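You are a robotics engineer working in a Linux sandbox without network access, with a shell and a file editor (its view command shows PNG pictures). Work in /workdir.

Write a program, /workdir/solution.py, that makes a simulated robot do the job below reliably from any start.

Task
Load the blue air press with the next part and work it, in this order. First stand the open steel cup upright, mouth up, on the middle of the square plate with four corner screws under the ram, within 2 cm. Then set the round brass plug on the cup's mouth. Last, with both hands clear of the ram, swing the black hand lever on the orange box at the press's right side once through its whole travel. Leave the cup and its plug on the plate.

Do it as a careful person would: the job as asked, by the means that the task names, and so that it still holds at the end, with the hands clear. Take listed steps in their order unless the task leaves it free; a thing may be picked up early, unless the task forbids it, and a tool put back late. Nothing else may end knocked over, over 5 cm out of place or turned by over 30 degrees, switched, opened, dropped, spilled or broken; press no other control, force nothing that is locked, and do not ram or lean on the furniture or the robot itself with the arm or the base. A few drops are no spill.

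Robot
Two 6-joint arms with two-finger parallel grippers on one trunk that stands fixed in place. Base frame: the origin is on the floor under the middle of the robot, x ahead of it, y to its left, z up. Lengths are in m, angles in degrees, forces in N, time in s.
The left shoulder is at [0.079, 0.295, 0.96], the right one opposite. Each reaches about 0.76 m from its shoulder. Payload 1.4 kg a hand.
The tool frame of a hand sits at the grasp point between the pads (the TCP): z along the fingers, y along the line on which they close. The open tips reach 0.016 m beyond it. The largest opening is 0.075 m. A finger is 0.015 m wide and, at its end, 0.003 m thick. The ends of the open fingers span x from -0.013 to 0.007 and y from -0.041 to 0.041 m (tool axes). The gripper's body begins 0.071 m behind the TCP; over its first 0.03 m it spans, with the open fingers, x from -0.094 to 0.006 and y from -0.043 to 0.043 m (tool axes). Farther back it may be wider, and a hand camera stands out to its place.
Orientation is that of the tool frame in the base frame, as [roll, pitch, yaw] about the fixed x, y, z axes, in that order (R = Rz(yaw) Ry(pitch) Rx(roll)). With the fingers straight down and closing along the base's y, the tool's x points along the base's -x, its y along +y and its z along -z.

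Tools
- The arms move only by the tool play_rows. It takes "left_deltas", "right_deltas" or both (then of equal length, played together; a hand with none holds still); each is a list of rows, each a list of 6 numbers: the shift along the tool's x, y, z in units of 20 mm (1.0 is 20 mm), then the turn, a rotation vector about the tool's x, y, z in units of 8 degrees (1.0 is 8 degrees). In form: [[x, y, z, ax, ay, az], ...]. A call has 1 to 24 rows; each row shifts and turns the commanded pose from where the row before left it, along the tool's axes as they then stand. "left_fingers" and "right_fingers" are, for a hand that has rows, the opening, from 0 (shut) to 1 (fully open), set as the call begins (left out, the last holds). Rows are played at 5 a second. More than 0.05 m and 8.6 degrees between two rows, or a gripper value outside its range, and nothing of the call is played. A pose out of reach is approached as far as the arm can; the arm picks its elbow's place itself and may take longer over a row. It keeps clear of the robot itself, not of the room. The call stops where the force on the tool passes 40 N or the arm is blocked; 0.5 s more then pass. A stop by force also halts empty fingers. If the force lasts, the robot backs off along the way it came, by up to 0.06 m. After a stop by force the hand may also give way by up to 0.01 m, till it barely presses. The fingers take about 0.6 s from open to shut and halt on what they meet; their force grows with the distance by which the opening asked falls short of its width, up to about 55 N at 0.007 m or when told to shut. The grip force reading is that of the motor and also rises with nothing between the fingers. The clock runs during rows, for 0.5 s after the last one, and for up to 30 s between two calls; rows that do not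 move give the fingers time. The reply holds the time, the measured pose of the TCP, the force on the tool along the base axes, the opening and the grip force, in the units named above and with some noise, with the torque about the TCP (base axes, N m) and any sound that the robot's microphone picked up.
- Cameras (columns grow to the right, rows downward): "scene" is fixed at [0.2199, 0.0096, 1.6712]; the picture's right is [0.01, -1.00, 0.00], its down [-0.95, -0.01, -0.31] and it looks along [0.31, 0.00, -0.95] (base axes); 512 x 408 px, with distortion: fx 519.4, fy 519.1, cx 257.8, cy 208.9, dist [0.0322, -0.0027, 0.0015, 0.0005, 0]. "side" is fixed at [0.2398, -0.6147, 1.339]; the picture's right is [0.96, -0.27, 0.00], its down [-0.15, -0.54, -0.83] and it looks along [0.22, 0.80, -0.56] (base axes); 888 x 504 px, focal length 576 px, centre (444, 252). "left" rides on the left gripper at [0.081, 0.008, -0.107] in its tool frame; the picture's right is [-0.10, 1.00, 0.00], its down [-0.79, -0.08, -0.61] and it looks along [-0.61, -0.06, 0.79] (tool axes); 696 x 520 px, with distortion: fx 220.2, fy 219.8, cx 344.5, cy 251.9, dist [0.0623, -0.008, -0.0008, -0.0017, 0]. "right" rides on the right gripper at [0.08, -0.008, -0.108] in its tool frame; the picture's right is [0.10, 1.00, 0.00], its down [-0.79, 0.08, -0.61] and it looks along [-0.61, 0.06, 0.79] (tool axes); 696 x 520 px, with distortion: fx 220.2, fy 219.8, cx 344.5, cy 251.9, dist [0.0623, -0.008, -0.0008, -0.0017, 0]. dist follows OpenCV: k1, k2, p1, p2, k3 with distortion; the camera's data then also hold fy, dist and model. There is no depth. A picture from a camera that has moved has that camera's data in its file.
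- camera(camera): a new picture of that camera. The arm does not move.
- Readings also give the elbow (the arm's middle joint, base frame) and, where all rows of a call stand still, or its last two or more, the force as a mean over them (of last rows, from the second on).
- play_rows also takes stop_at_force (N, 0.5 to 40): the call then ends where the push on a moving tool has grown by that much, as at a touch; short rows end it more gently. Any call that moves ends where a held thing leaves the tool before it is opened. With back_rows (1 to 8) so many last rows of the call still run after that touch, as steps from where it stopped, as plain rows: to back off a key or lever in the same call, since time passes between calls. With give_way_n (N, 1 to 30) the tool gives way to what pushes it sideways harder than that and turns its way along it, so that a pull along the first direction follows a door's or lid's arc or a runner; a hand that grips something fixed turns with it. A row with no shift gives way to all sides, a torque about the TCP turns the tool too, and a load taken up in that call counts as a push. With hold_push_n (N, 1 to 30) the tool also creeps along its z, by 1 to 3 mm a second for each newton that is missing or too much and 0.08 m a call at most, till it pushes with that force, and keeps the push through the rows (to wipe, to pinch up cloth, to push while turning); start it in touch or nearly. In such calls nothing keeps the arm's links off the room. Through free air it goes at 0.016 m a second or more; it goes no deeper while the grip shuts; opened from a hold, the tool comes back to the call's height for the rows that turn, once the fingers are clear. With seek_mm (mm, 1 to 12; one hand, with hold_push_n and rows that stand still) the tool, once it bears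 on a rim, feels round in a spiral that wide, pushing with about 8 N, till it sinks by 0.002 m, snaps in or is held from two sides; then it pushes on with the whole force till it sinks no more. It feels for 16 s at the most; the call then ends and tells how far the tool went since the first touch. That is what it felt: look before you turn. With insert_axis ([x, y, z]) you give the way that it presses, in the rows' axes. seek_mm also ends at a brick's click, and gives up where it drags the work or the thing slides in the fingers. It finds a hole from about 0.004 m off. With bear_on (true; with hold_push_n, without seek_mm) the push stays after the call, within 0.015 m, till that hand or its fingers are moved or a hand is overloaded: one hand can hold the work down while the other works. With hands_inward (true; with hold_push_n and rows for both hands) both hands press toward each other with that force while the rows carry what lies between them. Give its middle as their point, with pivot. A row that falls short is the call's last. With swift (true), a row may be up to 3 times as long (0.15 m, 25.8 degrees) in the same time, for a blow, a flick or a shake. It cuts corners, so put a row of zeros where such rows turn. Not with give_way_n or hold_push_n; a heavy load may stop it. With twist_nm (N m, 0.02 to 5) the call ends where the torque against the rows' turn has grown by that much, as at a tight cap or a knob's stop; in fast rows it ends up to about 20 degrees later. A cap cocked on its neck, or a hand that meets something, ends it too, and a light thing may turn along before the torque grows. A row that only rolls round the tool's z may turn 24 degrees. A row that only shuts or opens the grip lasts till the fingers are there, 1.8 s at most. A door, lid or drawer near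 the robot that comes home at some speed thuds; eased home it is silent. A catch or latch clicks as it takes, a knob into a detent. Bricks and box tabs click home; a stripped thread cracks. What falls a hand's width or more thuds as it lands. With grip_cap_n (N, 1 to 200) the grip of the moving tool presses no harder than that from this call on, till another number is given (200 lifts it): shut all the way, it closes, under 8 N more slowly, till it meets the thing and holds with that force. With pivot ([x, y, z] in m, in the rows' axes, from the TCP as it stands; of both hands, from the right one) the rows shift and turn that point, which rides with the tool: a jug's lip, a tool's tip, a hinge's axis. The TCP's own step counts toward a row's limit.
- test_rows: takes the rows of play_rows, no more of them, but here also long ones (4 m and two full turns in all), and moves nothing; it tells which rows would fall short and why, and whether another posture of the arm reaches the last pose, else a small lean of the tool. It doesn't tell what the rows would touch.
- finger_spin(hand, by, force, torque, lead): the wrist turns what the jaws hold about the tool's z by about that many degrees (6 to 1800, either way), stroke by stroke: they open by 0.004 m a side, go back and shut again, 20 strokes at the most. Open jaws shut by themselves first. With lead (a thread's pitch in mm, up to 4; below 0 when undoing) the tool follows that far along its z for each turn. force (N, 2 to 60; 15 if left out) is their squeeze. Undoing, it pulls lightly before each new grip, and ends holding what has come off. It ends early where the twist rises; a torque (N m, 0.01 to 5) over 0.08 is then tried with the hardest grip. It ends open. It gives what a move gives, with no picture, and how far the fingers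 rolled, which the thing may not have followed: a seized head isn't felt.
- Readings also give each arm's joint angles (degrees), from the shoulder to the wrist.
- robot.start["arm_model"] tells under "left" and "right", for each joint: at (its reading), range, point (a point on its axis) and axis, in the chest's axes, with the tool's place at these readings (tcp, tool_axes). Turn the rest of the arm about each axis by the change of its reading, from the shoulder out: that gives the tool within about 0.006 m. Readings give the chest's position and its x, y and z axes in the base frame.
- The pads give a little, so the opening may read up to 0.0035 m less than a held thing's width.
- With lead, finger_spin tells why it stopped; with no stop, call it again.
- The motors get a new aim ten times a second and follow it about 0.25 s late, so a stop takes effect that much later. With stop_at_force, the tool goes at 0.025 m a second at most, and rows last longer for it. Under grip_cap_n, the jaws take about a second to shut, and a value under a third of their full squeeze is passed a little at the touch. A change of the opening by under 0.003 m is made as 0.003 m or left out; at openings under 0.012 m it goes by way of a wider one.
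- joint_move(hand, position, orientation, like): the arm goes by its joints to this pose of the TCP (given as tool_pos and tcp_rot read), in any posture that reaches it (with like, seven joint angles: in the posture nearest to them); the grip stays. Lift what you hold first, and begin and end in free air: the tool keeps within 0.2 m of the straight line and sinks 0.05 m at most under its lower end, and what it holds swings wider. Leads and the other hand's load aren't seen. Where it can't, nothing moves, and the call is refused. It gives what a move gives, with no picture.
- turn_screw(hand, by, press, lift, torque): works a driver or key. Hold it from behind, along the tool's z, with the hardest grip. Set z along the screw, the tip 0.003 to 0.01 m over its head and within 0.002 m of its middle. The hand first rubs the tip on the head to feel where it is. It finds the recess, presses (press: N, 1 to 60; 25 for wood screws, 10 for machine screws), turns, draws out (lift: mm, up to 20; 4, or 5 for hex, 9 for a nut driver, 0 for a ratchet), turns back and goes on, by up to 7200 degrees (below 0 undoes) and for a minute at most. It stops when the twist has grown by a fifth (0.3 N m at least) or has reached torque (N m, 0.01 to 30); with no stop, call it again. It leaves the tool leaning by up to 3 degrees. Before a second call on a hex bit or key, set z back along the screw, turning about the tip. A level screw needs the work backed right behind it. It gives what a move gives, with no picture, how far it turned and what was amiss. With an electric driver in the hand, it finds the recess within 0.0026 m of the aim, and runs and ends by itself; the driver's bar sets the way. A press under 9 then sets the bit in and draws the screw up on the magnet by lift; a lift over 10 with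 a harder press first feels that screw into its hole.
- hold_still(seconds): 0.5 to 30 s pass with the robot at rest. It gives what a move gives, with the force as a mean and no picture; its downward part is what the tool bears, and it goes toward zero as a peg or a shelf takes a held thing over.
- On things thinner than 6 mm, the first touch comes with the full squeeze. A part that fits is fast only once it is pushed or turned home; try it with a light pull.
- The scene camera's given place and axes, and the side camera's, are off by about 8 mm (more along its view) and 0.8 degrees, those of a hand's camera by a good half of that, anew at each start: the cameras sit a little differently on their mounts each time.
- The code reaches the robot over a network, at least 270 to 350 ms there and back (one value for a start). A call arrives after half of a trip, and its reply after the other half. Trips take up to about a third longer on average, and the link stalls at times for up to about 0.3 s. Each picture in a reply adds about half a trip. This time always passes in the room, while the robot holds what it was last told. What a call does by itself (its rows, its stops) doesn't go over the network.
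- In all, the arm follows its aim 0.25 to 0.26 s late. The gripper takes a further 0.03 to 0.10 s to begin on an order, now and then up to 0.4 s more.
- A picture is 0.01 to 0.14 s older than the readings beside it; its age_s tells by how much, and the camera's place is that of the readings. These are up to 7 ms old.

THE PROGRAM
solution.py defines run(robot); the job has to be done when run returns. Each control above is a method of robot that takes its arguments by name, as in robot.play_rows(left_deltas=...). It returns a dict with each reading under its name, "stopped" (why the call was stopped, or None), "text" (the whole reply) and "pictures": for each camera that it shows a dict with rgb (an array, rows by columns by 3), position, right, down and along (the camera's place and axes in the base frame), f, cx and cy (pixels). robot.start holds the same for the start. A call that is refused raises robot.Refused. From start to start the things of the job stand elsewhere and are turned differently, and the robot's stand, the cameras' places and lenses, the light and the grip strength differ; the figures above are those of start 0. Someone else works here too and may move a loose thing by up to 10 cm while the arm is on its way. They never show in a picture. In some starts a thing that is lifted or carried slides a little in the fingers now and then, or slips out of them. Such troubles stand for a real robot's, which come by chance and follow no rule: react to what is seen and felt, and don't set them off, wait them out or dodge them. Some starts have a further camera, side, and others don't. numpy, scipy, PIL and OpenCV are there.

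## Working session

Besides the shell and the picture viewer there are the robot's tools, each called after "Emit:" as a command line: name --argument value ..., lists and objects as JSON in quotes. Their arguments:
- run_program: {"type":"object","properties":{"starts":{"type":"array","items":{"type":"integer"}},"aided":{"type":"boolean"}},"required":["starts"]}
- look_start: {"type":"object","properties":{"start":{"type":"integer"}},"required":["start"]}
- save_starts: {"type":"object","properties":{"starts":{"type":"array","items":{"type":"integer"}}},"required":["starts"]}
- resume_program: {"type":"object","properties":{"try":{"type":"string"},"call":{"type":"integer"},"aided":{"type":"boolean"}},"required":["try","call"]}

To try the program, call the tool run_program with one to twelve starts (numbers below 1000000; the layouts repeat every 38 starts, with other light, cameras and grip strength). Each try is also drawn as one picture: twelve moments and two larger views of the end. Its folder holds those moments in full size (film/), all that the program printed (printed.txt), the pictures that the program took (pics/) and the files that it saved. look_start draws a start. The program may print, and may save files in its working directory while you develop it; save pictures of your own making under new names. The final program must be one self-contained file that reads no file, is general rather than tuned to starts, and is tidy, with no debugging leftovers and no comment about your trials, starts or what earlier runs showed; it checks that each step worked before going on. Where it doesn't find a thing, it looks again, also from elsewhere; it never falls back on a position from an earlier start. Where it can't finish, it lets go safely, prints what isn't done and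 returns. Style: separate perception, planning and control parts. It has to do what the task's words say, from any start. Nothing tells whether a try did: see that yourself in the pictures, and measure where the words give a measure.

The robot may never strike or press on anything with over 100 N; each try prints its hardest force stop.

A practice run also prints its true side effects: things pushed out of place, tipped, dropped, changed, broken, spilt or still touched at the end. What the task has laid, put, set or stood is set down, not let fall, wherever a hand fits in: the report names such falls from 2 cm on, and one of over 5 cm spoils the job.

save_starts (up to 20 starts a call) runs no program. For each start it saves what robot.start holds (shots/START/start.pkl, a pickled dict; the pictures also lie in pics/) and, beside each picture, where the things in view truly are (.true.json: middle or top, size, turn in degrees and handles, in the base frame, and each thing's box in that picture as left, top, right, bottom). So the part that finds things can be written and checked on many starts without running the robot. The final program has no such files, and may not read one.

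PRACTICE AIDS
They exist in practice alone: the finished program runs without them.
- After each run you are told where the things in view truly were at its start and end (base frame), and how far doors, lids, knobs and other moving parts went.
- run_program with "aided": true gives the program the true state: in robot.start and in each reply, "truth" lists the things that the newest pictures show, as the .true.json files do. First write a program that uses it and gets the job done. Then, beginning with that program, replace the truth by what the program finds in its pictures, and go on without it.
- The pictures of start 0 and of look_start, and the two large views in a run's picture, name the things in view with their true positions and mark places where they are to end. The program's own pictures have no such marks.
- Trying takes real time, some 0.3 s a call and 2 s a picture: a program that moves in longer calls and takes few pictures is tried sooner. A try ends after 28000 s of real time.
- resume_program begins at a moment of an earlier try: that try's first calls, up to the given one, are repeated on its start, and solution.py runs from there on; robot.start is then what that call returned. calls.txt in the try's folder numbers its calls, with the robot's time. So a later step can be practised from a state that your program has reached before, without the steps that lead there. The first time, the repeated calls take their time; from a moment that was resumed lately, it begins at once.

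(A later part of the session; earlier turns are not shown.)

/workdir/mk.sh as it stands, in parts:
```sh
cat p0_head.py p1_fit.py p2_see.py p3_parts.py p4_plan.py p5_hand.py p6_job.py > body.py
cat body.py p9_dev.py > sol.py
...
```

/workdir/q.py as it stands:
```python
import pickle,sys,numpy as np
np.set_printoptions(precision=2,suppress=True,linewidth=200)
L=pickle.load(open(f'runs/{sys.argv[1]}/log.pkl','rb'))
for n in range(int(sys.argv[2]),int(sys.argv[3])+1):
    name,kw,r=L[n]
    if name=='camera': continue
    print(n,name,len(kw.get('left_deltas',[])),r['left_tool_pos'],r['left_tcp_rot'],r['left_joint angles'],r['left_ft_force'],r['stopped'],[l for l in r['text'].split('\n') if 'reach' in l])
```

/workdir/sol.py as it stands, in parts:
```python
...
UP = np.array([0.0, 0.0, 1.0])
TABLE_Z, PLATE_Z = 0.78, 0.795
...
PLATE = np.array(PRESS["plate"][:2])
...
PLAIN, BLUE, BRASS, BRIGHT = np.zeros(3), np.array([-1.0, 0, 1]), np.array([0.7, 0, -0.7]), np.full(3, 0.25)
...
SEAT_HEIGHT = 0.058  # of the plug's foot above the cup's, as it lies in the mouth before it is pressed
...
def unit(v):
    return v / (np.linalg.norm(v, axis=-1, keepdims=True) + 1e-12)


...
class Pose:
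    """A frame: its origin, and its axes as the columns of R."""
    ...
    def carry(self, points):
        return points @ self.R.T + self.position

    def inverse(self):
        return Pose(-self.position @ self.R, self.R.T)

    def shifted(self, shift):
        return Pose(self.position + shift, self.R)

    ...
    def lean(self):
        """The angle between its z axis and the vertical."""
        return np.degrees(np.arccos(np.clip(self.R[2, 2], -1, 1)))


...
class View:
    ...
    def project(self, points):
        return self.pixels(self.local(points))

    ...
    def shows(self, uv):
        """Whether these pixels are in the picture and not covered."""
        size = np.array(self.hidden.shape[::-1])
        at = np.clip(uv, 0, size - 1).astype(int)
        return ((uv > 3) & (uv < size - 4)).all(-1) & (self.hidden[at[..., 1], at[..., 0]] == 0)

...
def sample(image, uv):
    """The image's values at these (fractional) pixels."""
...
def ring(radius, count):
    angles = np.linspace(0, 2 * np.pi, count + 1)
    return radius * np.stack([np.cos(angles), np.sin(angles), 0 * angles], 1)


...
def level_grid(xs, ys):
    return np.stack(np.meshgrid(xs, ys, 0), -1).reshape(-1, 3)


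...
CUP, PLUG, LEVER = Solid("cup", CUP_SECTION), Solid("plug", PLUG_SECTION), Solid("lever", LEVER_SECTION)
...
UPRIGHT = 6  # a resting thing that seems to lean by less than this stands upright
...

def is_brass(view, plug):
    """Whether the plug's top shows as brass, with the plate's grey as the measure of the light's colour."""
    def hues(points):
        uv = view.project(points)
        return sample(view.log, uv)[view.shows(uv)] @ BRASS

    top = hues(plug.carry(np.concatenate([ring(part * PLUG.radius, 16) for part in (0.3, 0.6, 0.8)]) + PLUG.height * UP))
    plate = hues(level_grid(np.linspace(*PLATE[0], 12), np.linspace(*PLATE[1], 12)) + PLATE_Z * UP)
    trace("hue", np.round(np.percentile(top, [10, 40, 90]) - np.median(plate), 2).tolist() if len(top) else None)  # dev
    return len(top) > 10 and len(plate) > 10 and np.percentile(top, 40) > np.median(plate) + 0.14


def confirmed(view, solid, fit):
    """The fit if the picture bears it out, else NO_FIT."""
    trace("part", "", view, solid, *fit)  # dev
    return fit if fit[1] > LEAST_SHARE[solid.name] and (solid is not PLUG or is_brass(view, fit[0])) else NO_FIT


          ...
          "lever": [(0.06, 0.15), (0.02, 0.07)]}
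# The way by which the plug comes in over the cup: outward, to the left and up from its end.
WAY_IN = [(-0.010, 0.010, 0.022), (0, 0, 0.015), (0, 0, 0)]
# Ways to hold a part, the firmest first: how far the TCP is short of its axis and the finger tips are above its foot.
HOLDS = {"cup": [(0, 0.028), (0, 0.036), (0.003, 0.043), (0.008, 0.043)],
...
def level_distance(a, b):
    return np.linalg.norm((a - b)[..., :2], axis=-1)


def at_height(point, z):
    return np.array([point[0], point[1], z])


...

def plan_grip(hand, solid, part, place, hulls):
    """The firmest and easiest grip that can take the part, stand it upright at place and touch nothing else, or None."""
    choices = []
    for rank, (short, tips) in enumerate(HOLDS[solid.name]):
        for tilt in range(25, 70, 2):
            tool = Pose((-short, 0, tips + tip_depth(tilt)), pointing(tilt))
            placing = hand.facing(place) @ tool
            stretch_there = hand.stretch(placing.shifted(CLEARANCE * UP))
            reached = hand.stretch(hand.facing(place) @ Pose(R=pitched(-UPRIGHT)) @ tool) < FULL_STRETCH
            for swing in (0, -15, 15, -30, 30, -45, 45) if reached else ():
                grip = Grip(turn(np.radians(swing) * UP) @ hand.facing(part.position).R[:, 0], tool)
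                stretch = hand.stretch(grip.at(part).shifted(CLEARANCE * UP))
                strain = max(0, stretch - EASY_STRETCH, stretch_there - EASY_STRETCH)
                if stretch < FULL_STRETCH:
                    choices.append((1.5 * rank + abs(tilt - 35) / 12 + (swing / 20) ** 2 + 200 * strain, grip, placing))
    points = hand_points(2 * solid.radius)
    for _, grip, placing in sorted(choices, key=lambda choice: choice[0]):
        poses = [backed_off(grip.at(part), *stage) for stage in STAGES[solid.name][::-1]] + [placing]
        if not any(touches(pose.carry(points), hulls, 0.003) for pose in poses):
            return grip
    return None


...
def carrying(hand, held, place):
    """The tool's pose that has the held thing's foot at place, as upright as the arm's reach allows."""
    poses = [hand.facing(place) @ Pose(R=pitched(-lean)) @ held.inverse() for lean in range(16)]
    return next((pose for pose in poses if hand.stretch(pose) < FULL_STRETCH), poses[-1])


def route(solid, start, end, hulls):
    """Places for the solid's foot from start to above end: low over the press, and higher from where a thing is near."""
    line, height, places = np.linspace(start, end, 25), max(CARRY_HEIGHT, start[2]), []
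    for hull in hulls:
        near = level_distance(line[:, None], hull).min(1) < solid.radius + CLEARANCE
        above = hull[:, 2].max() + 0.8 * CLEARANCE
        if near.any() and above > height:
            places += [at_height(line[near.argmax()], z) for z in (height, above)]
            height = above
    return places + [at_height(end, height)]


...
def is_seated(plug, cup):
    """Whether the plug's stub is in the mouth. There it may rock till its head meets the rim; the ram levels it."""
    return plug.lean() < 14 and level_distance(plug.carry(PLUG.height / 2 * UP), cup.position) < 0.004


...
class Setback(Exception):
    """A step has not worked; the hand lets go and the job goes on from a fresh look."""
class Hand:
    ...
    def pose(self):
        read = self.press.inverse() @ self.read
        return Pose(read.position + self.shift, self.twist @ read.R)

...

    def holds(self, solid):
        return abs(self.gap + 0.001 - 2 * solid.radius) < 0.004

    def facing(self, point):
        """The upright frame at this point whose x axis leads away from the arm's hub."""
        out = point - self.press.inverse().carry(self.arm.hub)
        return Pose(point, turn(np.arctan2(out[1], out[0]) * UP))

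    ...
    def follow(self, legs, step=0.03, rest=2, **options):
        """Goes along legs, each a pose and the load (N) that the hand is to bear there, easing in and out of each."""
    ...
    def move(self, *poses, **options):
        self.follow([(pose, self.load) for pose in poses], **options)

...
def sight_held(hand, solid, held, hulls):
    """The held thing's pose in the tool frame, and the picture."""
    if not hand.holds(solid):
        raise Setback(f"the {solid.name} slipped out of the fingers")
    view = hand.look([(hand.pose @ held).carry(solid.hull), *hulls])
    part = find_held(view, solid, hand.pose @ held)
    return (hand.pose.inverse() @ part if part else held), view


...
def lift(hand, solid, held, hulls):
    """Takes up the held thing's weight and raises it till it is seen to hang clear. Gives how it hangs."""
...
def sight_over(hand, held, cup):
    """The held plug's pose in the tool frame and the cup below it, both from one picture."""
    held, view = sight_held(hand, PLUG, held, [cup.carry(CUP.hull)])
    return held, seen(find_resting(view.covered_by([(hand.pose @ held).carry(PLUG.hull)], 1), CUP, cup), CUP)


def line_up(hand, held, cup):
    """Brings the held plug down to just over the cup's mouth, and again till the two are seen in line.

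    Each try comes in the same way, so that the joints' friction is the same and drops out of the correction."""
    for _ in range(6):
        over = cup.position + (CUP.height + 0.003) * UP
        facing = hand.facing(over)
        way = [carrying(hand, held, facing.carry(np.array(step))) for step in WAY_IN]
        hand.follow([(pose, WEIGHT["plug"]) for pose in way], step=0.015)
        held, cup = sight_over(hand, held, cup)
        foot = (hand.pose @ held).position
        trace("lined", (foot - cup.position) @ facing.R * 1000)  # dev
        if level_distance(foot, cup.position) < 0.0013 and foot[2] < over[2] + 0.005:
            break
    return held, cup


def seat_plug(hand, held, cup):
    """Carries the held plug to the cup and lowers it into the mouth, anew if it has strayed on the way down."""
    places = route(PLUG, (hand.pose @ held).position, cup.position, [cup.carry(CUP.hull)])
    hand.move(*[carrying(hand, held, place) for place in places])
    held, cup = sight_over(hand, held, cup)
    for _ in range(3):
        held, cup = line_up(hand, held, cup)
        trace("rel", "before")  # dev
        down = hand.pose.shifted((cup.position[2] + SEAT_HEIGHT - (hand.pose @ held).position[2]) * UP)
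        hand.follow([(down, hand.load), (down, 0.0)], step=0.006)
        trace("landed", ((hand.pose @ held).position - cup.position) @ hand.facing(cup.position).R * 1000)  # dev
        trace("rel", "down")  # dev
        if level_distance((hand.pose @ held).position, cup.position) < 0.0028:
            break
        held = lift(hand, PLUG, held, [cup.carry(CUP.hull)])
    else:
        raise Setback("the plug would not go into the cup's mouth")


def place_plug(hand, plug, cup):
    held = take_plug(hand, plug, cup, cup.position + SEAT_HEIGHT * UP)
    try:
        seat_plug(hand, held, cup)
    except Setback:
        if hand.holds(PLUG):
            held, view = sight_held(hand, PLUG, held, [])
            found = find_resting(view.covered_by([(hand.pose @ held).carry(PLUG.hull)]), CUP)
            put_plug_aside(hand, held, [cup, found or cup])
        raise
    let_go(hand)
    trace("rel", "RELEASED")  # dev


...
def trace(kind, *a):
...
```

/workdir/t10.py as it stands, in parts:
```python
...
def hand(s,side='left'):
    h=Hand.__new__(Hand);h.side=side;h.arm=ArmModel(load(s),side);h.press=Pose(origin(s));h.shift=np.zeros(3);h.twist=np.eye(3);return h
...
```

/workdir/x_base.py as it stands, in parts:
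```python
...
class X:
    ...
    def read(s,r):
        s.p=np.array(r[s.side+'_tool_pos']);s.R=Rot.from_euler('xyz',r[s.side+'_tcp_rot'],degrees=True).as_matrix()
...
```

View /workdir/v/a.png

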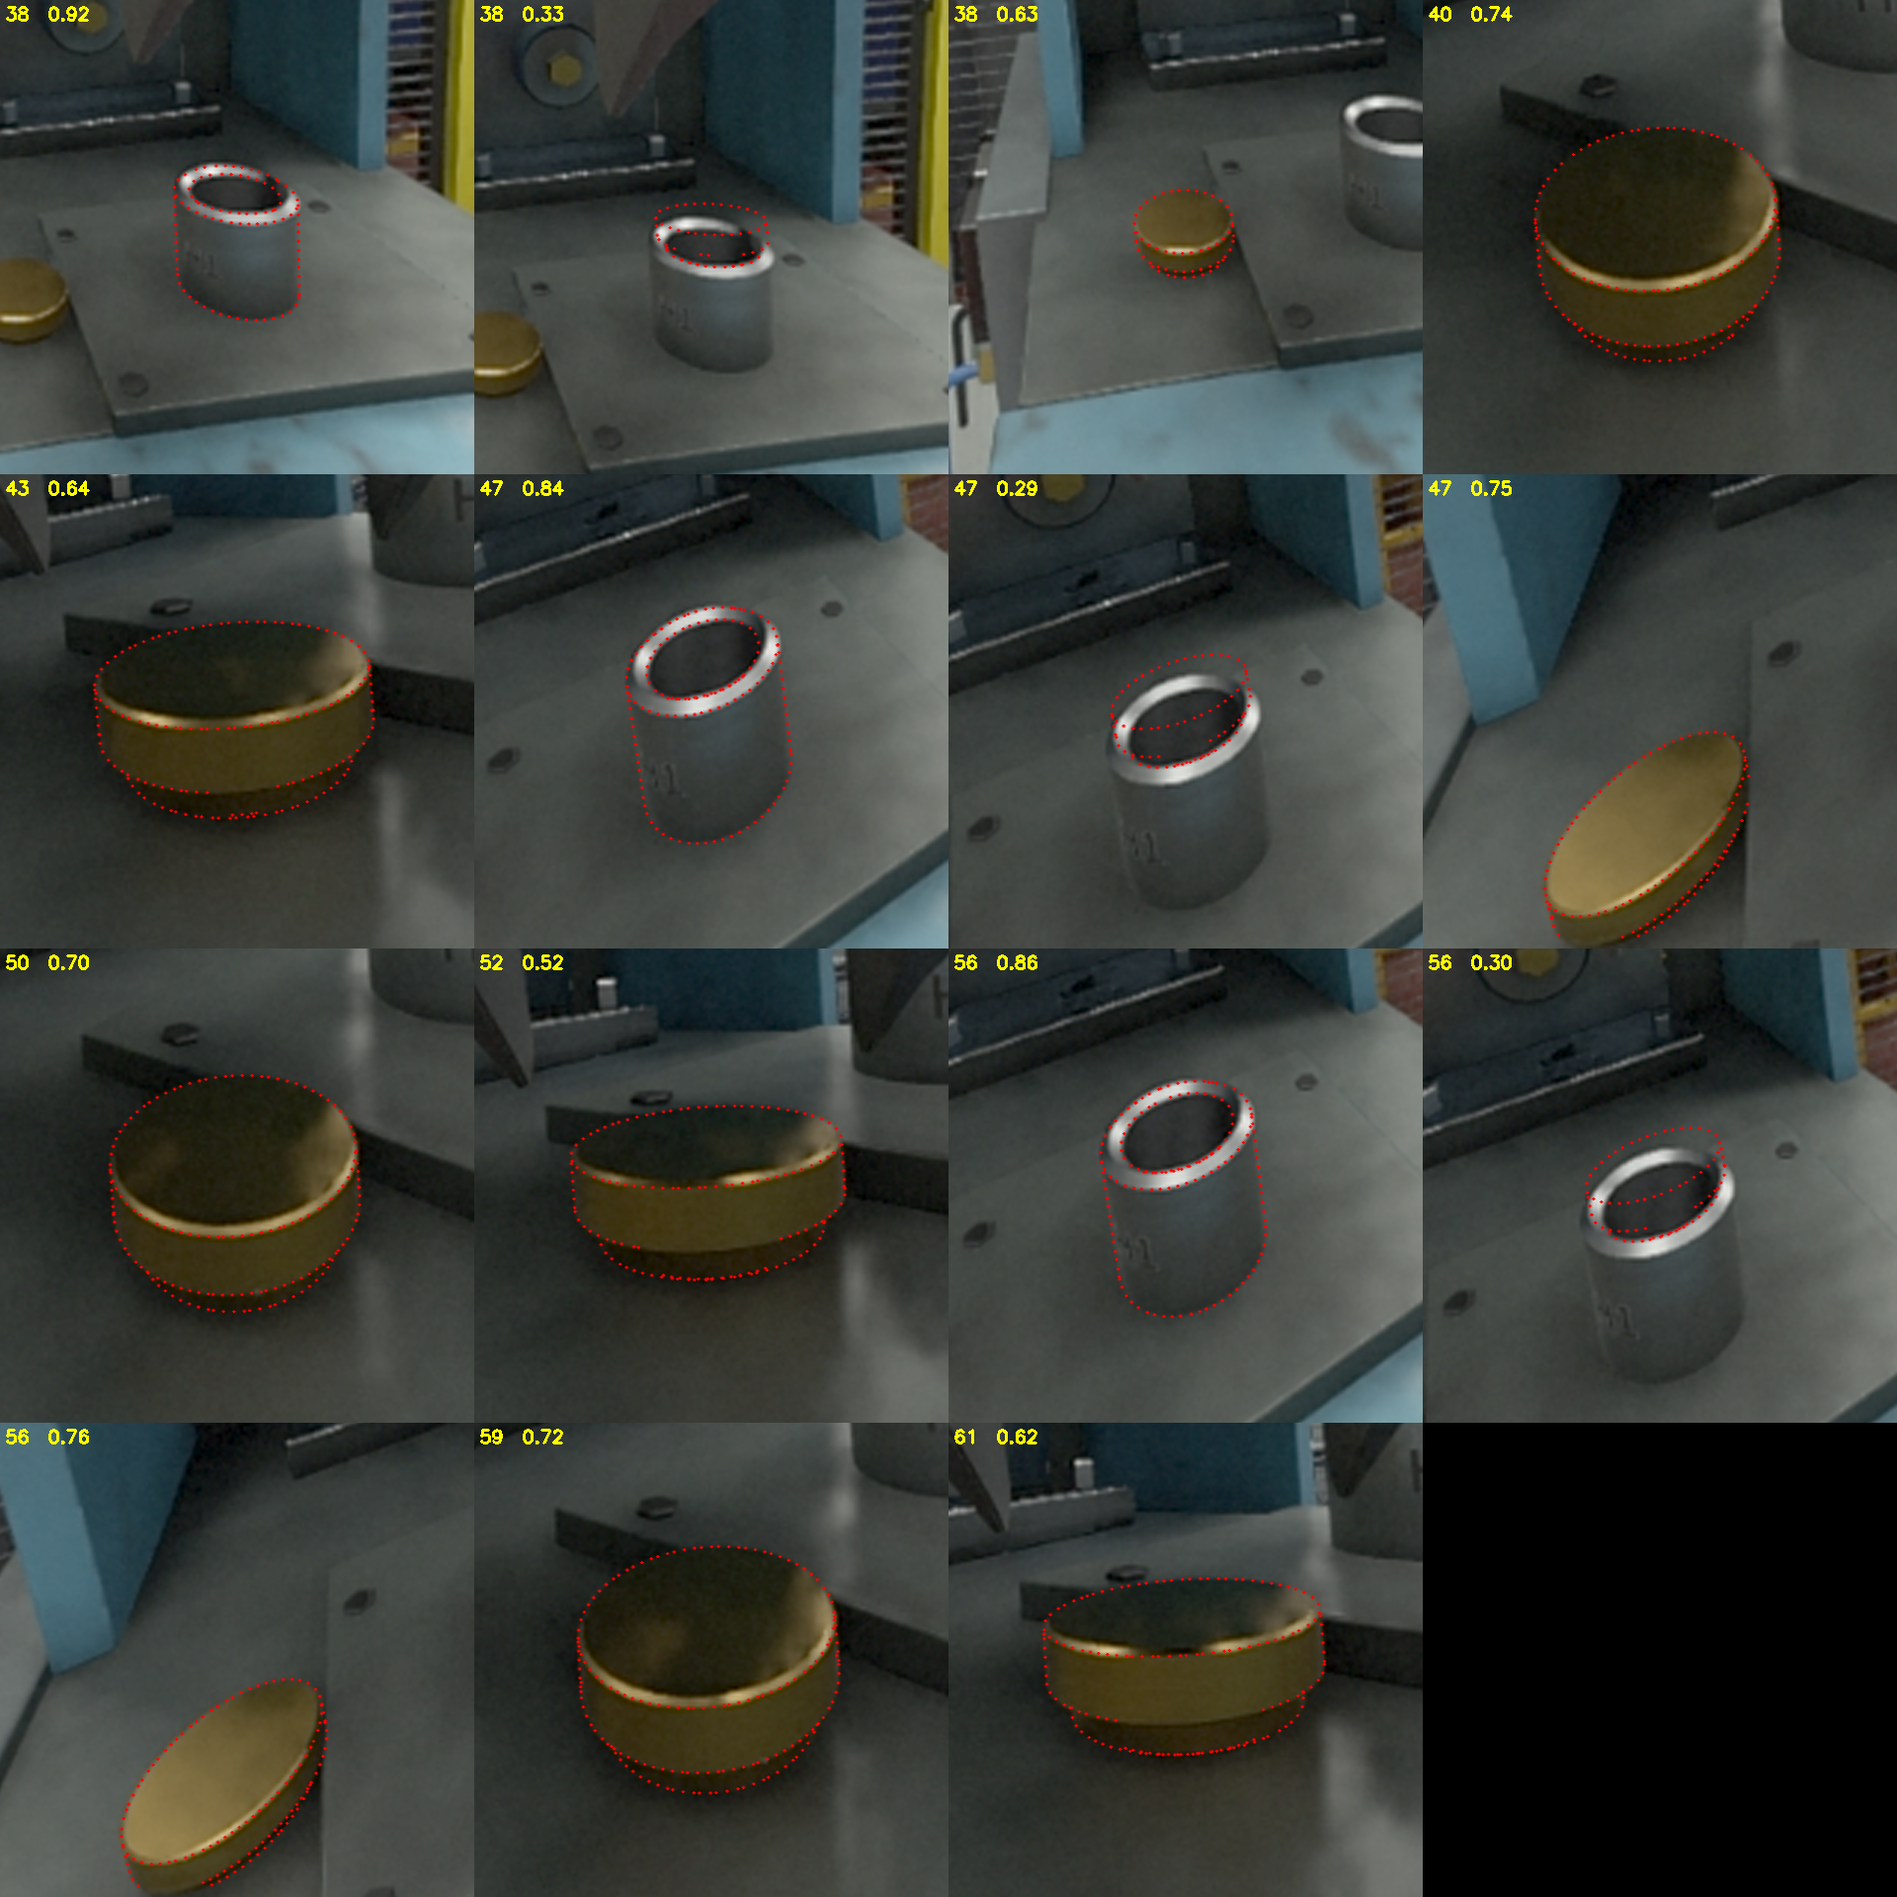

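```bash
cd /workdir; python3 - <<'EOF'
def sub(f,a,b):
    s=open(f).read(); assert s.count(a)==1,(f,a,s.count(a)); open(f,'w').write(s.replace(a,b))
s=open('p3_parts.py').read()
a=s.index('def is_brass(');b=s.index('def confirmed(')
s=s[:a]+'''def is_brass(view, plug):
    """Whether the plug's top or its near side shows as brass, with the plate's grey as the measure of the light."""
    def hue(points, percentile):
        uv = view.project(points)
        hues = sample(view.log, uv)[view.shows(uv)] @ BRASS
        return np.percentile(hues, percentile) if len(hues) > 10 else np.nan

    top = np.concatenate([ring(part * PLUG.radius, 16) for part in (0.3, 0.6, 0.8)]) + PLUG.height * UP
    side = ring(PLUG.radius, 72) + 0.75 * PLUG.height * UP
    side = side[unit(side * [1, 1, 0]) @ unit(plug.inverse().carry(view.camera.position) * [1, 1, 0]) > 0.6]
    grey = hue(level_grid(np.linspace(*PLATE[0], 12), np.linspace(*PLATE[1], 12)) + PLATE_Z * UP, 50)
    trace("hue", np.round([hue(plug.carry(face), 40) - grey for face in (top, side)], 2).tolist())  # dev
    return any(hue(plug.carry(face), 40) > grey + 0.16 for face in (top, side))


'''+s[b:]
open('p3_parts.py','w').write(s)
sub('p4_plan.py','''def plan_grip(hand, solid, part, place, hulls):
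    """The firmest and easiest grip that can take the part, stand it upright at place and touch nothing else, or None."""
    choices = []
''','''def grounded(part):
    """The part's pose at the height of the table or the plate, if it is seen to stand on one of them."""
    floors = [z for z in (TABLE_Z, PLATE_Z) if part.lean() < UPRIGHT and abs(part.position[2] - z) < 0.0075]
    return Pose(at_height(part.position, floors[0])) if floors else part


def plan_grip(hand, solid, part, place, hulls):
    """The firmest and easiest grip that can take the part, stand it upright at place and touch nothing else, or None."""
    choices, part = [], grounded(part)
''')
sub('p4_plan.py','''                    choices.append((1.5 * rank + abs(tilt - 35) / 12 + (swing / 20) ** 2 + 200 * strain, grip, placing))
''','''                    cost = 1.5 * rank + abs(tilt - 35) / 12 + max(0, tilt - 55) / 2 + (swing / 20) ** 2 + 200 * strain
                    choices.append((cost, grip, placing))
''')
sub('p4_plan.py','''# The way by which the plug comes in over the cup: outward, to the left and up from its end.
WAY_IN = [(-0.010, 0.010, 0.022), (0, 0, 0.015), (0, 0, 0)]
''','''# The way by which the plug comes in over the cup: outward, to the left and up from its end. It is wider than the play
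# that the joints' friction leaves, and ends with no sideways strain in the arm.
WAY_IN = np.array([(-0.010, 0.016, 0.022), (0, -0.006, 0.015), (0, 0, 0)])
SPRING_BACK = 0.002  # how far outward the hand moves as it gives up the plug's weight
''')
sub('p4_plan.py','cup.position) < 0.004\n','cup.position) < 0.0045\n')
sub('p4_plan.py','''def route(solid''','''def over_mouth(hand, cup):
    """The upright frame from which the plug's foot is lowered into this cup."""
    return hand.facing(cup.position) @ Pose((-SPRING_BACK, 0, CUP.height + 0.003))


def route(solid''')
sub('p5_hand.py','''    def holds(self, solid):
        return abs(self.gap + 0.001 - 2 * solid.radius) < 0.004
''','''    def holds(self, solid, short=0.006):
        """Whether the fingers are as far apart as the solid is wide, or up to short less."""
        return -short < self.gap - 2 * solid.radius < 0.003
''')
sub('p6_job.py','''    if not hand.holds(solid):
        raise Setback(f"the fingers did not close on the {solid.name}")''','''    if not hand.holds(solid, 0.004):
        raise Setback(f"the fingers did not close across the middle of the {solid.name}")''')
s=open('p6_job.py').read()
a=s.index('def line_up(');b=s.index('def place_plug(')
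s=s[:a]+'''def line_up(hand, held, cup):
    """Brings the held plug down to just over the cup's mouth, and again till the two are seen in line.

    Each try comes in the same way, so that the joints' friction is the same and drops out of the correction."""
    over = over_mouth(hand, cup)
    axes = carrying(hand, held, over.position).R
    for attempt in range(6):
        hand.move(*[Pose(foot - axes @ held.position, axes) for foot in over.carry(WAY_IN)], step=0.015)
        held, cup = sight_over(hand, held, cup)
        over, plug = over_mouth(hand, cup), hand.pose @ held
        miss = over.inverse().carry(plug.position)
        trace("lined", miss * 1000)  # dev
        if attempt and np.hypot(*miss[:2]) < 0.0013 and miss[2] < 0.005:
            break
        axes = carrying(hand, held, over.position).R if plug.lean() > UPRIGHT else hand.pose.R
    return held, cup


def seat_plug(hand, held, cup):
    """Carries the held plug to the cup and lowers it into the mouth, anew if it has strayed on the way down."""
    places = route(PLUG, (hand.pose @ held).position, cup.position, [cup.carry(CUP.hull)])
    hand.move(*[carrying(hand, held, place) for place in places])
    held, cup = sight_over(hand, held, cup)
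    for _ in range(3):
        held, cup = line_up(hand, held, cup)
        trace("rel", "before")  # dev
        down = hand.pose.shifted((cup.position[2] + SEAT_HEIGHT - (hand.pose @ held).position[2]) * UP)
        hand.follow([(down, hand.load), (down, 0.0)], step=0.006)
        trace("landed", over_mouth(hand, cup).inverse().carry((hand.pose @ held).position) * 1000)  # dev
        trace("rel", "down")  # dev
        if level_distance((hand.pose @ held).position, over_mouth(hand, cup).position) < 0.0028:
            return
        held = lift(hand, PLUG, held, [cup.carry(CUP.hull)])
    raise Setback("the plug would not go into the cup's mouth")


'''+s[b:]
open('p6_job.py','w').write(s)
EOF
sh mk.sh; python3 t10.py; cp sol.py solution.py
```

```text
0 | [610.  55.] | 0.1s | sw0 t37 tips28.0 st0.634 | sw0 t39 tips6.0 st0.846 | cocked sw0 t45 tips12.5 st0.923 | far sw0 t55 tips28.0 st0.942 | lean sw0 t39 tips9.0 st0.854 | adj sw-30 t39 tips6.0 st0.896
1 | [660. 105.] | 0.1s | sw0 t45 tips28.0 st0.600 | sw0 t45 tips6.0 st0.891 | cocked sw0 t49 tips12.5 st0.935 | far sw0 t63 tips43.0 st0.940 | lean sw0 t45 tips9.0 st0.907 | adj sw-30 t45 tips6.0 st0.926
2 | [560.   5.] | 0.1s | sw0 t35 tips28.0 st0.595 | sw0 t35 tips6.0 st0.798 | cocked sw-15 t41 tips9.0 st0.931 | far sw0 t51 tips28.0 st0.933 | lean sw-15 t33 tips6.0 st0.825 | adj sw-15 t37 tips6.0 st0.828
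4 | [660.  55.] | 0.1s | sw0 t49 tips28.0 st0.600 | sw0 t49 tips6.0 st0.874 | cocked sw0 t55 tips12.5 st0.928 | far sw0 t63 tips43.0 st0.968 | lean sw15 t49 tips9.0 st0.880 | adj sw-30 t49 tips6.0 st0.928
7 | [560.  55.] | 0.2s | sw0 t35 tips28.0 st0.548 | sw0 t35 tips16.3 st0.761 | cocked sw-15 t35 tips9.0 st0.928 | far sw0 t45 tips28.0 st0.926 | lean sw-15 t35 tips6.0 st0.804 | adj sw-30 t35 tips6.0 st0.831
8 | [610. 105.] | 0.1s | sw0 t35 tips28.0 st0.592 | sw0 t35 tips16.3 st0.839 | cocked sw0 t39 tips12.5 st0.930 | far sw0 t49 tips28.0 st0.943 | lean sw0 t35 tips9.0 st0.887 | adj sw-30 t35 tips6.0 st0.897
15 | [660.   5.] | 0.1s | sw0 t53 tips28.0 st0.612 | sw0 t51 tips9.0 st0.871 | cocked sw0 t59 tips12.5 st0.943 | far NONE | lean sw30 t55 tips9.0 st0.879 | adj sw-30 t55 tips6.0 st0.926
16 | [660. 105.] | 0.1s | sw0 t45 tips28.0 st0.657 | sw0 t45 tips6.0 st0.892 | cocked sw0 t49 tips12.5 st0.936 | far sw0 t63 tips43.0 st0.940 | lean sw0 t45 tips9.0 st0.908 | adj sw-30 t45 tips6.0 st0.927
18 | [560. 105.] | 0.2s | sw0 t35 tips28.0 st0.509 | sw0 t35 tips16.3 st0.744 | cocked sw0 t35 tips12.5 st0.880 | far sw0 t39 tips28.0 st0.931 | lean sw0 t35 tips9.0 st0.791 | adj sw-30 t35 tips6.0 st0.805
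19 | [560.  55.] | 0.1s | sw0 t35 tips28.0 st0.496 | sw0 t35 tips6.0 st0.787 | cocked sw-15 t35 tips9.0 st0.928 | far sw0 t45 tips28.0 st0.927 | lean sw-15 t35 tips6.0 st0.804 | adj sw-30 t35 tips6.0 st0.831
25 | [660.  55.] | 0.1s | sw0 t49 tips28.0 st0.688 | sw0 t49 tips6.0 st0.867 | cocked sw0 t55 tips12.5 st0.928 | far sw0 t63 tips43.0 st0.968 | lean sw15 t49 tips9.0 st0.880 | adj sw-30 t49 tips6.0 st0.926
29 | [660. 105.] | 0.1s | sw0 t45 tips28.0 st0.639 | sw0 t47 tips16.3 st0.857 | cocked sw0 t49 tips12.5 st0.935 | far sw0 t63 tips43.0 st0.939 | lean sw0 t45 tips9.0 st0.907 | adj sw-30 t45 tips6.0 st0.927
34 | [560. 105.] | 0.1s | sw0 t35 tips28.0 st0.625 | sw0 t35 tips6.0 st0.776 | cocked sw0 t35 tips12.5 st0.880 | far sw0 t39 tips28.0 st0.931 | lean sw0 t35 tips9.0 st0.791 | adj sw-30 t35 tips6.0 st0.804
```

Emit:
run_program --starts '[15,29,28,22,14,5]' --aided true

```text
start 15: the program ran to its end; ended at 187 s after 71 calls; force stops 0; side effects: none; picture: runs/021_start15/film.png
truly, at the start (base frame, m): steel housing middle [0.55, 0.204, 0.81], turned 13.0 degrees; press bolster top [0.66, 0.005, 0.795], turned -90.0 degrees; brass end plug middle [0.68, 0.178, 0.791], turned -90.0 degrees; press lever middle [0.579, -0.27, 0.723], turned to -25.0 degrees (shut -25.0, open 25.0)
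truly, at the end (base frame, m): steel housing middle [0.656, 0.001, 0.825], turned -7.0 degrees; press bolster top [0.66, 0.005, 0.795], turned -90.0 degrees; brass end plug middle [0.656, 0.001, 0.858], turned -106.0 degrees; press lever middle [0.579, -0.27, 0.657], turned to 25.0 degrees (shut -25.0, open 25.0)
truly, parts that move: press lever turns from -25 (shut) to 25 (open) degrees: -25 at the start, -25 to 25 on the way, 25 at the end; press ram slides from 0 (shut) to 420 (open) mm: 248.7 at the start, 248.7 to 366.5 on the way, 366.5 at the end
Done: the cup and its plug stand on the plate, and the lever is swung.

start 29: the program ran to its end; ended at 179 s after 68 calls; force stops 0; side effects: none; picture: runs/021_start29/film.png
truly, at the start (base frame, m): steel housing middle [0.529, 0.186, 0.81], turned -143.0 degrees; press bolster top [0.66, 0.105, 0.795], turned -90.0 degrees; brass end plug middle [0.668, 0.247, 0.791], turned -90.0 degrees; press lever middle [0.579, -0.17, 0.723], turned to -25.0 degrees (shut -25.0, open 25.0)
truly, at the end (base frame, m): steel housing middle [0.659, 0.108, 0.825], turned -148.0 degrees; press bolster top [0.66, 0.105, 0.795], turned -90.0 degrees; brass end plug middle [0.659, 0.108, 0.858], turned -104.0 degrees; press lever middle [0.579, -0.17, 0.657], turned to 25.0 degrees (shut -25.0, open 25.0); press ram middle [0.66, 0.105, 1.04], slid to 0.3665 (shut 0.0, open 0.42)
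truly, parts that move: press lever turns from -25 (shut) to 25 (open) degrees: -25 at the start, -25 to 25 on the way, 25 at the end; press ram slides from 0 (shut) to 420 (open) mm: 225.5 at the start, 225.5 to 366.5 on the way, 366.5 at the end
Done: the cup and its plug stand on the plate, and the lever is swung.

start 28: the program ran to its end; ended at 198 s after 78 calls; force stops 1, the hardest at 40 N; side effects: none; picture: runs/021_start28/film.png
truly, at the start (base frame, m): steel housing middle [0.488, 0.206, 0.81], turned -176.0 degrees; press bolster top [0.61, 0.055, 0.795], turned -90.0 degrees; brass end plug middle [0.616, 0.197, 0.791], turned -90.0 degrees; press lever middle [0.529, -0.22, 0.723], turned to -25.0 degrees (shut -25.0, open 25.0)
truly, at the end (base frame, m): steel housing middle [0.605, 0.057, 0.825], turned 172.0 degrees; press bolster top [0.61, 0.055, 0.795], turned -90.0 degrees; brass end plug middle [0.605, 0.057, 0.858], turned -103.0 degrees; press lever middle [0.529, -0.22, 0.657], turned to 25.0 degrees (shut -25.0, open 25.0); press ram middle [0.61, 0.055, 1.04], slid to 0.3665 (shut 0.0, open 0.42)
truly, parts that move: press lever turns from -25 (shut) to 25 (open) degrees: -25 at the start, -25 to 25 on the way, 25 at the end; press ram slides from 0 (shut) to 420 (open) mm: 237.1 at the start, 237.1 to 366.5 on the way, 366.5 at the end
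Setback: the left arm was stopped in row 4 (left hand): the force on the tool passed its limit at 40 N (the readings are from after the stop)
Done: the cup and its plug stand on the plate, and the lever is swung.

start 22: the program ran to its end; ended at 196 s after 74 calls; force stops 0; side effects: none; picture: runs/021_start22/film.png
truly, at the start (base frame, m): steel housing middle [0.522, 0.209, 0.81], turned -169.0 degrees; press bolster top [0.66, 0.055, 0.795], turned -90.0 degrees; brass end plug middle [0.68, 0.24, 0.791], turned -90.0 degrees; press lever middle [0.579, -0.22, 0.723], turned to -25.0 degrees (shut -25.0, open 25.0)
truly, at the end (base frame, m): steel housing middle [0.658, 0.061, 0.825], turned 169.0 degrees; press bolster top [0.66, 0.055, 0.795], turned -90.0 degrees; brass end plug middle [0.658, 0.061, 0.858], turned -106.0 degrees; press lever middle [0.579, -0.22, 0.657], turned to 25.0 degrees (shut -25.0, open 25.0)
truly, parts that move: press lever turns from -25 (shut) to 25 (open) degrees: -25 at the start, -25 to 25 on the way, 25 at the end; press ram slides from 0 (shut) to 420 (open) mm: 229.7 at the start, 229.7 to 366.5 on the way, 366.5 at the end
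Setback: the cup was not where it had been
Done: the cup and its plug stand on the plate, and the lever is swung.

start 14: the program ran to its end; ended at 186 s after 69 calls; force stops 0; side effects: none; picture: runs/021_start14/film.png
truly, at the start (base frame, m): steel housing middle [0.535, 0.26, 0.81], turned -9.0 degrees; press bolster top [0.61, 0.055, 0.795], turned -90.0 degrees; brass end plug middle [0.63, 0.242, 0.791], turned -90.0 degrees; press lever middle [0.529, -0.22, 0.723], turned to -25.0 degrees (shut -25.0, open 25.0)
truly, at the end (base frame, m): steel housing middle [0.603, 0.057, 0.825], turned -29.0 degrees; press bolster top [0.61, 0.055, 0.795], turned -90.0 degrees; brass end plug middle [0.603, 0.057, 0.858], turned -110.0 degrees; press lever middle [0.529, -0.22, 0.657], turned to 25.0 degrees (shut -25.0, open 25.0); press ram middle [0.61, 0.055, 1.04], slid to 0.3665 (shut 0.0, open 0.42)
truly, parts that move: press lever turns from -25 (shut) to 25 (open) degrees: -25 at the start, -25 to 25 on the way, 25 at the end; press ram slides from 0 (shut) to 420 (open) mm: 239.2 at the start, 239.2 to 366.5 on the way, 366.5 at the end
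Done: the cup and its plug stand on the plate, and the lever is swung.

start 5: the program ran to its end; ended at 190 s after 76 calls; force stops 0; side effects: none; picture: runs/021_start5/film.png
truly, at the start (base frame, m): steel housing middle [0.478, 0.11, 0.81], turned -103.0 degrees; press bolster top [0.61, 0.105, 0.795], turned -90.0 degrees; brass end plug middle [0.63, 0.292, 0.791], turned -90.0 degrees; press lever middle [0.529, -0.17, 0.723], turned to -25.0 degrees (shut -25.0, open 25.0)
truly, at the end (base frame, m): steel housing middle [0.609, 0.11, 0.825], turned -100.0 degrees; press bolster top [0.61, 0.105, 0.795], turned -90.0 degrees; brass end plug middle [0.609, 0.11, 0.858], turned -109.0 degrees; press lever middle [0.529, -0.17, 0.657], turned to 25.0 degrees (shut -25.0, open 25.0); press ram middle [0.61, 0.105, 1.04], slid to 0.3665 (shut 0.0, open 0.42)
truly, parts that move: press lever turns from -25 (shut) to 25 (open) degrees: -25 at the start, -25 to 25 on the way, 25 at the end; press ram slides from 0 (shut) to 420 (open) mm: 244.5 at the start, 244.5 to 366.5 on the way, 366.5 at the end
Setback: the cup was not where it had been
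Done: the cup and its plug stand on the plate, and the lever is swung.
```

```bash
cd /workdir; for r in 15 29 28 22 14 5; do echo "== $r"; grep -E "RES|lined|landed|seen|grip|SETBACK" runs/021_start$r/trace.txt | cut -c1-110; done; n=$(grep -m1 SETBACK runs/021_start28/trace.txt | cut -d' ' -f1); grep -E "^($(seq -s'|' $((n-9)) $((n+6)))) " runs/021_start28/trace.txt | cut -c1-150; python3 q.py 021_start28 $((n-5)) $((n+1))
```

```text
== 15
5 grip -9.0 55.0 [ 0.   0.  41.6]
23 grip -10.0 51.0 [-3.5  0.  23.2]
39 lined [ 1.  -1.8  5.4]
41 lined [-2.3 -0.8  0. ]
43 lined [2.3 0.4 2.8]
45 lined [-0.3  0.3  1.5]
45 RES before [-2.  0. 49.] tilt 1 cup [-3. -4.]
46 landed [ 0.4  0.4 -9.6]
46 RES down [ 0.  0. 40.] tilt 1 cup [-3. -4.]
48 RES RELEASED [-1.  0. 39.] tilt 5 cup [-3. -4.]
52 seen [ 1.9 -1.1 68. ] 7.3
== 29
5 grip -13.0 43.0 [ 0.  0. 43.]
24 grip -5.0 45.0 [-4.   0.  31.1]
40 lined [-0.8 -3.4  6.3]
42 lined [ 1.  -0.6 -1.3]
42 RES before [-1. -1. 46.] tilt 1 cup [-1.  3.]
43 landed [-0.5 -0.4 -9.9]
43 RES down [ 0.  0. 40.] tilt 1 cup [-1.  3.]
45 RES RELEASED [ 0.  0. 40.] tilt 1 cup [-1.  3.]
49 seen [ 2.7 -1.  67.5] 2.2
== 28
5 grip -12.0 41.0 [ 0.   0.  43.2]
26 grip -10.0 43.0 [-4.   0.  31.3]
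32 SETBACK the left arm was stopped in row 4 (left hand): the force on the tool passed its limit at 40 N (the 
36 grip -10.0 43.0 [-4.   0.  31.3]
50 lined [ 1.4 -5.3  5.1]
52 lined [1.  0.4 1.3]
52 RES before [ 0. -1. 49.] tilt 1 cup [-3.  2.]
53 landed [ 0.2  0.1 -9. ]
53 RES down [ 1. -1. 40.] tilt 0 cup [-3.  2.]
55 RES RELEASED [-1.  0. 38.] tilt 9 cup [-3.  2.]
59 seen [ 1.2 -0.7 66.9] 11.0
== 22
5 grip -11.0 49.0 [ 0.   0.  42.4]
9 SETBACK the cup was not where it had been
13 grip -6.0 49.0 [ 0.   0.  42.4]
30 grip -6.0 49.0 [-3.   0.  20.4]
46 lined [ 0.8 -4.3  4.8]
48 lined [-0.4  0.1  0.3]
48 RES before [-1.  0. 48.] tilt 1 cup [-2.  6.]
49 landed [  0.2   0.2 -10.6]
49 RES down [ 0.  0. 40.] tilt 1 cup [-2.  6.]
51 RES RELEASED [ 0.  0. 40.] tilt 1 cup [-2.  6.]
55 seen [ 2.4 -1.2 67.7] 1.8
== 14
5 grip -3.0 35.0 [ 0.   0.  43.6]
26 grip -4.0 35.0 [-3.   0.  21.6]
39 lined [-1.2 -2.2  2.5]
41 lined [ 1.4 -0.5  5.4]
43 lined [ 0.6  0.1 -1.1]
43 RES before [ 0. -1. 47.] tilt 1 cup [-7.  2.]
44 landed [ -0.    0.7 -10.5]
44 RES down [ 0.  0. 40.] tilt 1 cup [-7.  2.]
46 RES RELEASED [ 0.  0. 40.] tilt 1 cup [-7.  2.]
50 seen [ 1.8 -0.4 68.2] 1.5
== 5
5 grip -24.0 35.0 [ 0.   0.  43.6]
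9 SETBACK the cup was not where it had been
13 grip -17.0 35.0 [ 0.   0.  43.6]
31 grip -0.0 35.0 [-3.   0.  21.6]
46 lined [ 0.1 -3.   7.7]
48 lined [ 1.2 -0.8  0.6]
50 lined [-0.3  0.3 -0.8]
50 RES before [-1.  0. 47.] tilt 1 cup [0. 5.]
51 landed [ 0.5 -0.5 -9.5]
51 RES down [ 1. -1. 40.] tilt 1 cup [0. 5.]
53 RES RELEASED [-1.  0. 39.] tilt 10 cup [0. 5.]
57 seen [ 1.4 -0.9 67.6] 11.8
23 t60.3 l at [  0.1   1.  838.6] tilt 41.8 F [-1.2  0.8 -0.2] gap 74.9 0.2 
24 t63.8 l at [-35.2  16.  922.2] tilt 44.2 F [ 7.2 -3.2  0.2] gap 74.9 0.1 
25 t68.0 l at [-228.8  178.7 1037.5] tilt 42.7 F [ 3.  -1.8  2. ] gap 74.9 0.0 
26    look l at [-226.8  179.8 1043.6] shift [-12.9   3.1  11.1] twist [-0.  -2.6 -2.2] sh 0.79
26        cup [  0.1   0.6 793.9] lean 0.1 sh 0.93 err [ 3.1 -1.5  0.8] true tilt 0
26        plug [ -0.3   0.5 851.4] lean 5.6 sh 0.35 err [  -5.6 -142.3   71.4] true tilt 0
26 hue [-0.04, -0.01]
26        plug [  5.9 143.3 779.6] lean 0.0 sh 0.70 err [-0.1  1.3 -0.4] true tilt 0
26 hue [0.56, 0.63]
26 grip -10.0 43.0 [-4.   0.  31.3]
27 t74.6 l at [-35.6 151.1 895.1] tilt 42.2 F [-7.7  0.9 -0.4] gap 74.9 0.1 
28 t76.0 l at [-25.5 149.  897.1] tilt 42.9 F [-7.   0.8 -0.6] gap 74.9 0.1 
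29    look l at [-26.4 146.7 895.4] shift [-14.6   1.    9.1] twist [ 0.1 -2.3 -1.9] sh 0.68
29        plug [  5.4 142.2 779.4] lean 0.2 sh 0.80 err [-0.6  0.2 -0.6] true tilt 0
29 hue [0.5, 0.59]
30 t78.8 l at [ -9.3 144.1 843.3] tilt 41.8 F [-8.2  0.8  0.8] gap 74.9 0.0 
31    look l at [ -7.4 143.6 842.5] shift [-13.3   0.5   8.2] twist [ 0.1 -2.4 -2. ] sh 0.60
31        plug [  6.3 142.4 779.8] lean 0.2 sh 0.81 err [ 0.2  0.4 -0.2] true tilt 0
31 hue [0.46, 0.6]
32 t81.4 l at [ -0.8 143.  813.5] tilt 41.7 F [-14.8   4.3   9.8] gap 74.9 0.1 stopped in row 4 (left hand): the force on the tool passed its limit at
32 SETBACK the left arm was stopped in row 4 (left hand): the force on the tool passed its limit at 40 N (the readings are from after the stop)
33 t83.2 l at [ -0.9 142.9 813.4] tilt 41.7 F [ 0.7 -0.1  0.3] gap 74.9 0.0 
34 t86.6 l at [-47.2 151.7 888.8] tilt 41.7 F [ 6.5 -1.8 -0.8] gap 74.9 0.0 
35 t90.5 l at [-229.8  182.1 1033.4] tilt 42.1 F [ 3.  -0.8  1.8] gap 74.9 0.1 
36    look l at [-228.9  185.2 1036.2] shift [-12.9   3.7  10.8] twist [ 0.  -2.7 -1.9] sh 0.79
36        cup [ -0.2   0.2 794.1] lean 0.1 sh 0.94 err [ 2.8 -1.8  1. ] true tilt 0
36        plug [  0.2   0.6 851.7] lean 6.4 sh 0.34 err [  -5.4 -142.5   71.7] true tilt 0
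36 hue [-0.05, -0.02]
36        plug [  6.1 142.3 779.3] lean 0.0 sh 0.68 err [ 0.1  0.3 -0.7] true tilt 0
36 hue [0.57, 0.62]
36 grip -10.0 43.0 [-4.   0.  31.3]
37 t97.2 l at [-34.9 148.5 898. ] tilt 42.0 F [-6.8  1.6 -0.2] gap 74.9 0.0 
38 t98.6 l at [-25.6 147.7 897.2] tilt 42.5 F [-6.4  1.1 -0.5] gap 74.9 0.1 
27 play_rows 16 [0.5801, 0.2034, 0.884] [-179.9, 39.6, 170.9] [10.7, 34.8, 0.0, 87.4, 18.3, 91.0, 1.3] [-5.3, 0.3, -0.7] None []
28 play_rows 3 [0.5902, 0.2012, 0.886] [-179.9, 40.3, 170.9] [10.8, 36.4, 0.0, 84.6, 18.7, 91.0, 1.3] [-4.3, 0.8, 0.4] None []
30 play_rows 5 [0.6081, 0.1982, 0.8342] [-180.0, 39.6, 170.9] [10.7, 44.9, 0.0, 82.1, 13.3, 91.0, 1.3] [-5.3, 0.8, 1.3] None []
32 play_rows 4 [0.6152, 0.1975, 0.8053] [-179.9, 39.4, 171.0] [10.6, 49.4, 0.0, 80.9, 10.2, 90.9, 1.2] [2.6, -1.1, 0.5] stopped in row 4 (left hand): the force on the tool passed its limit at 40 N (the readings are from after the stop); the commanded pose is now the measured one []
33 play_rows 5 [0.6151, 0.1974, 0.8052] [-179.9, 39.4, 170.9] [10.6, 49.4, 0.0, 80.9, 10.2, 90.9, 1.2] [0.5, -0.9, 0.6] None []
```

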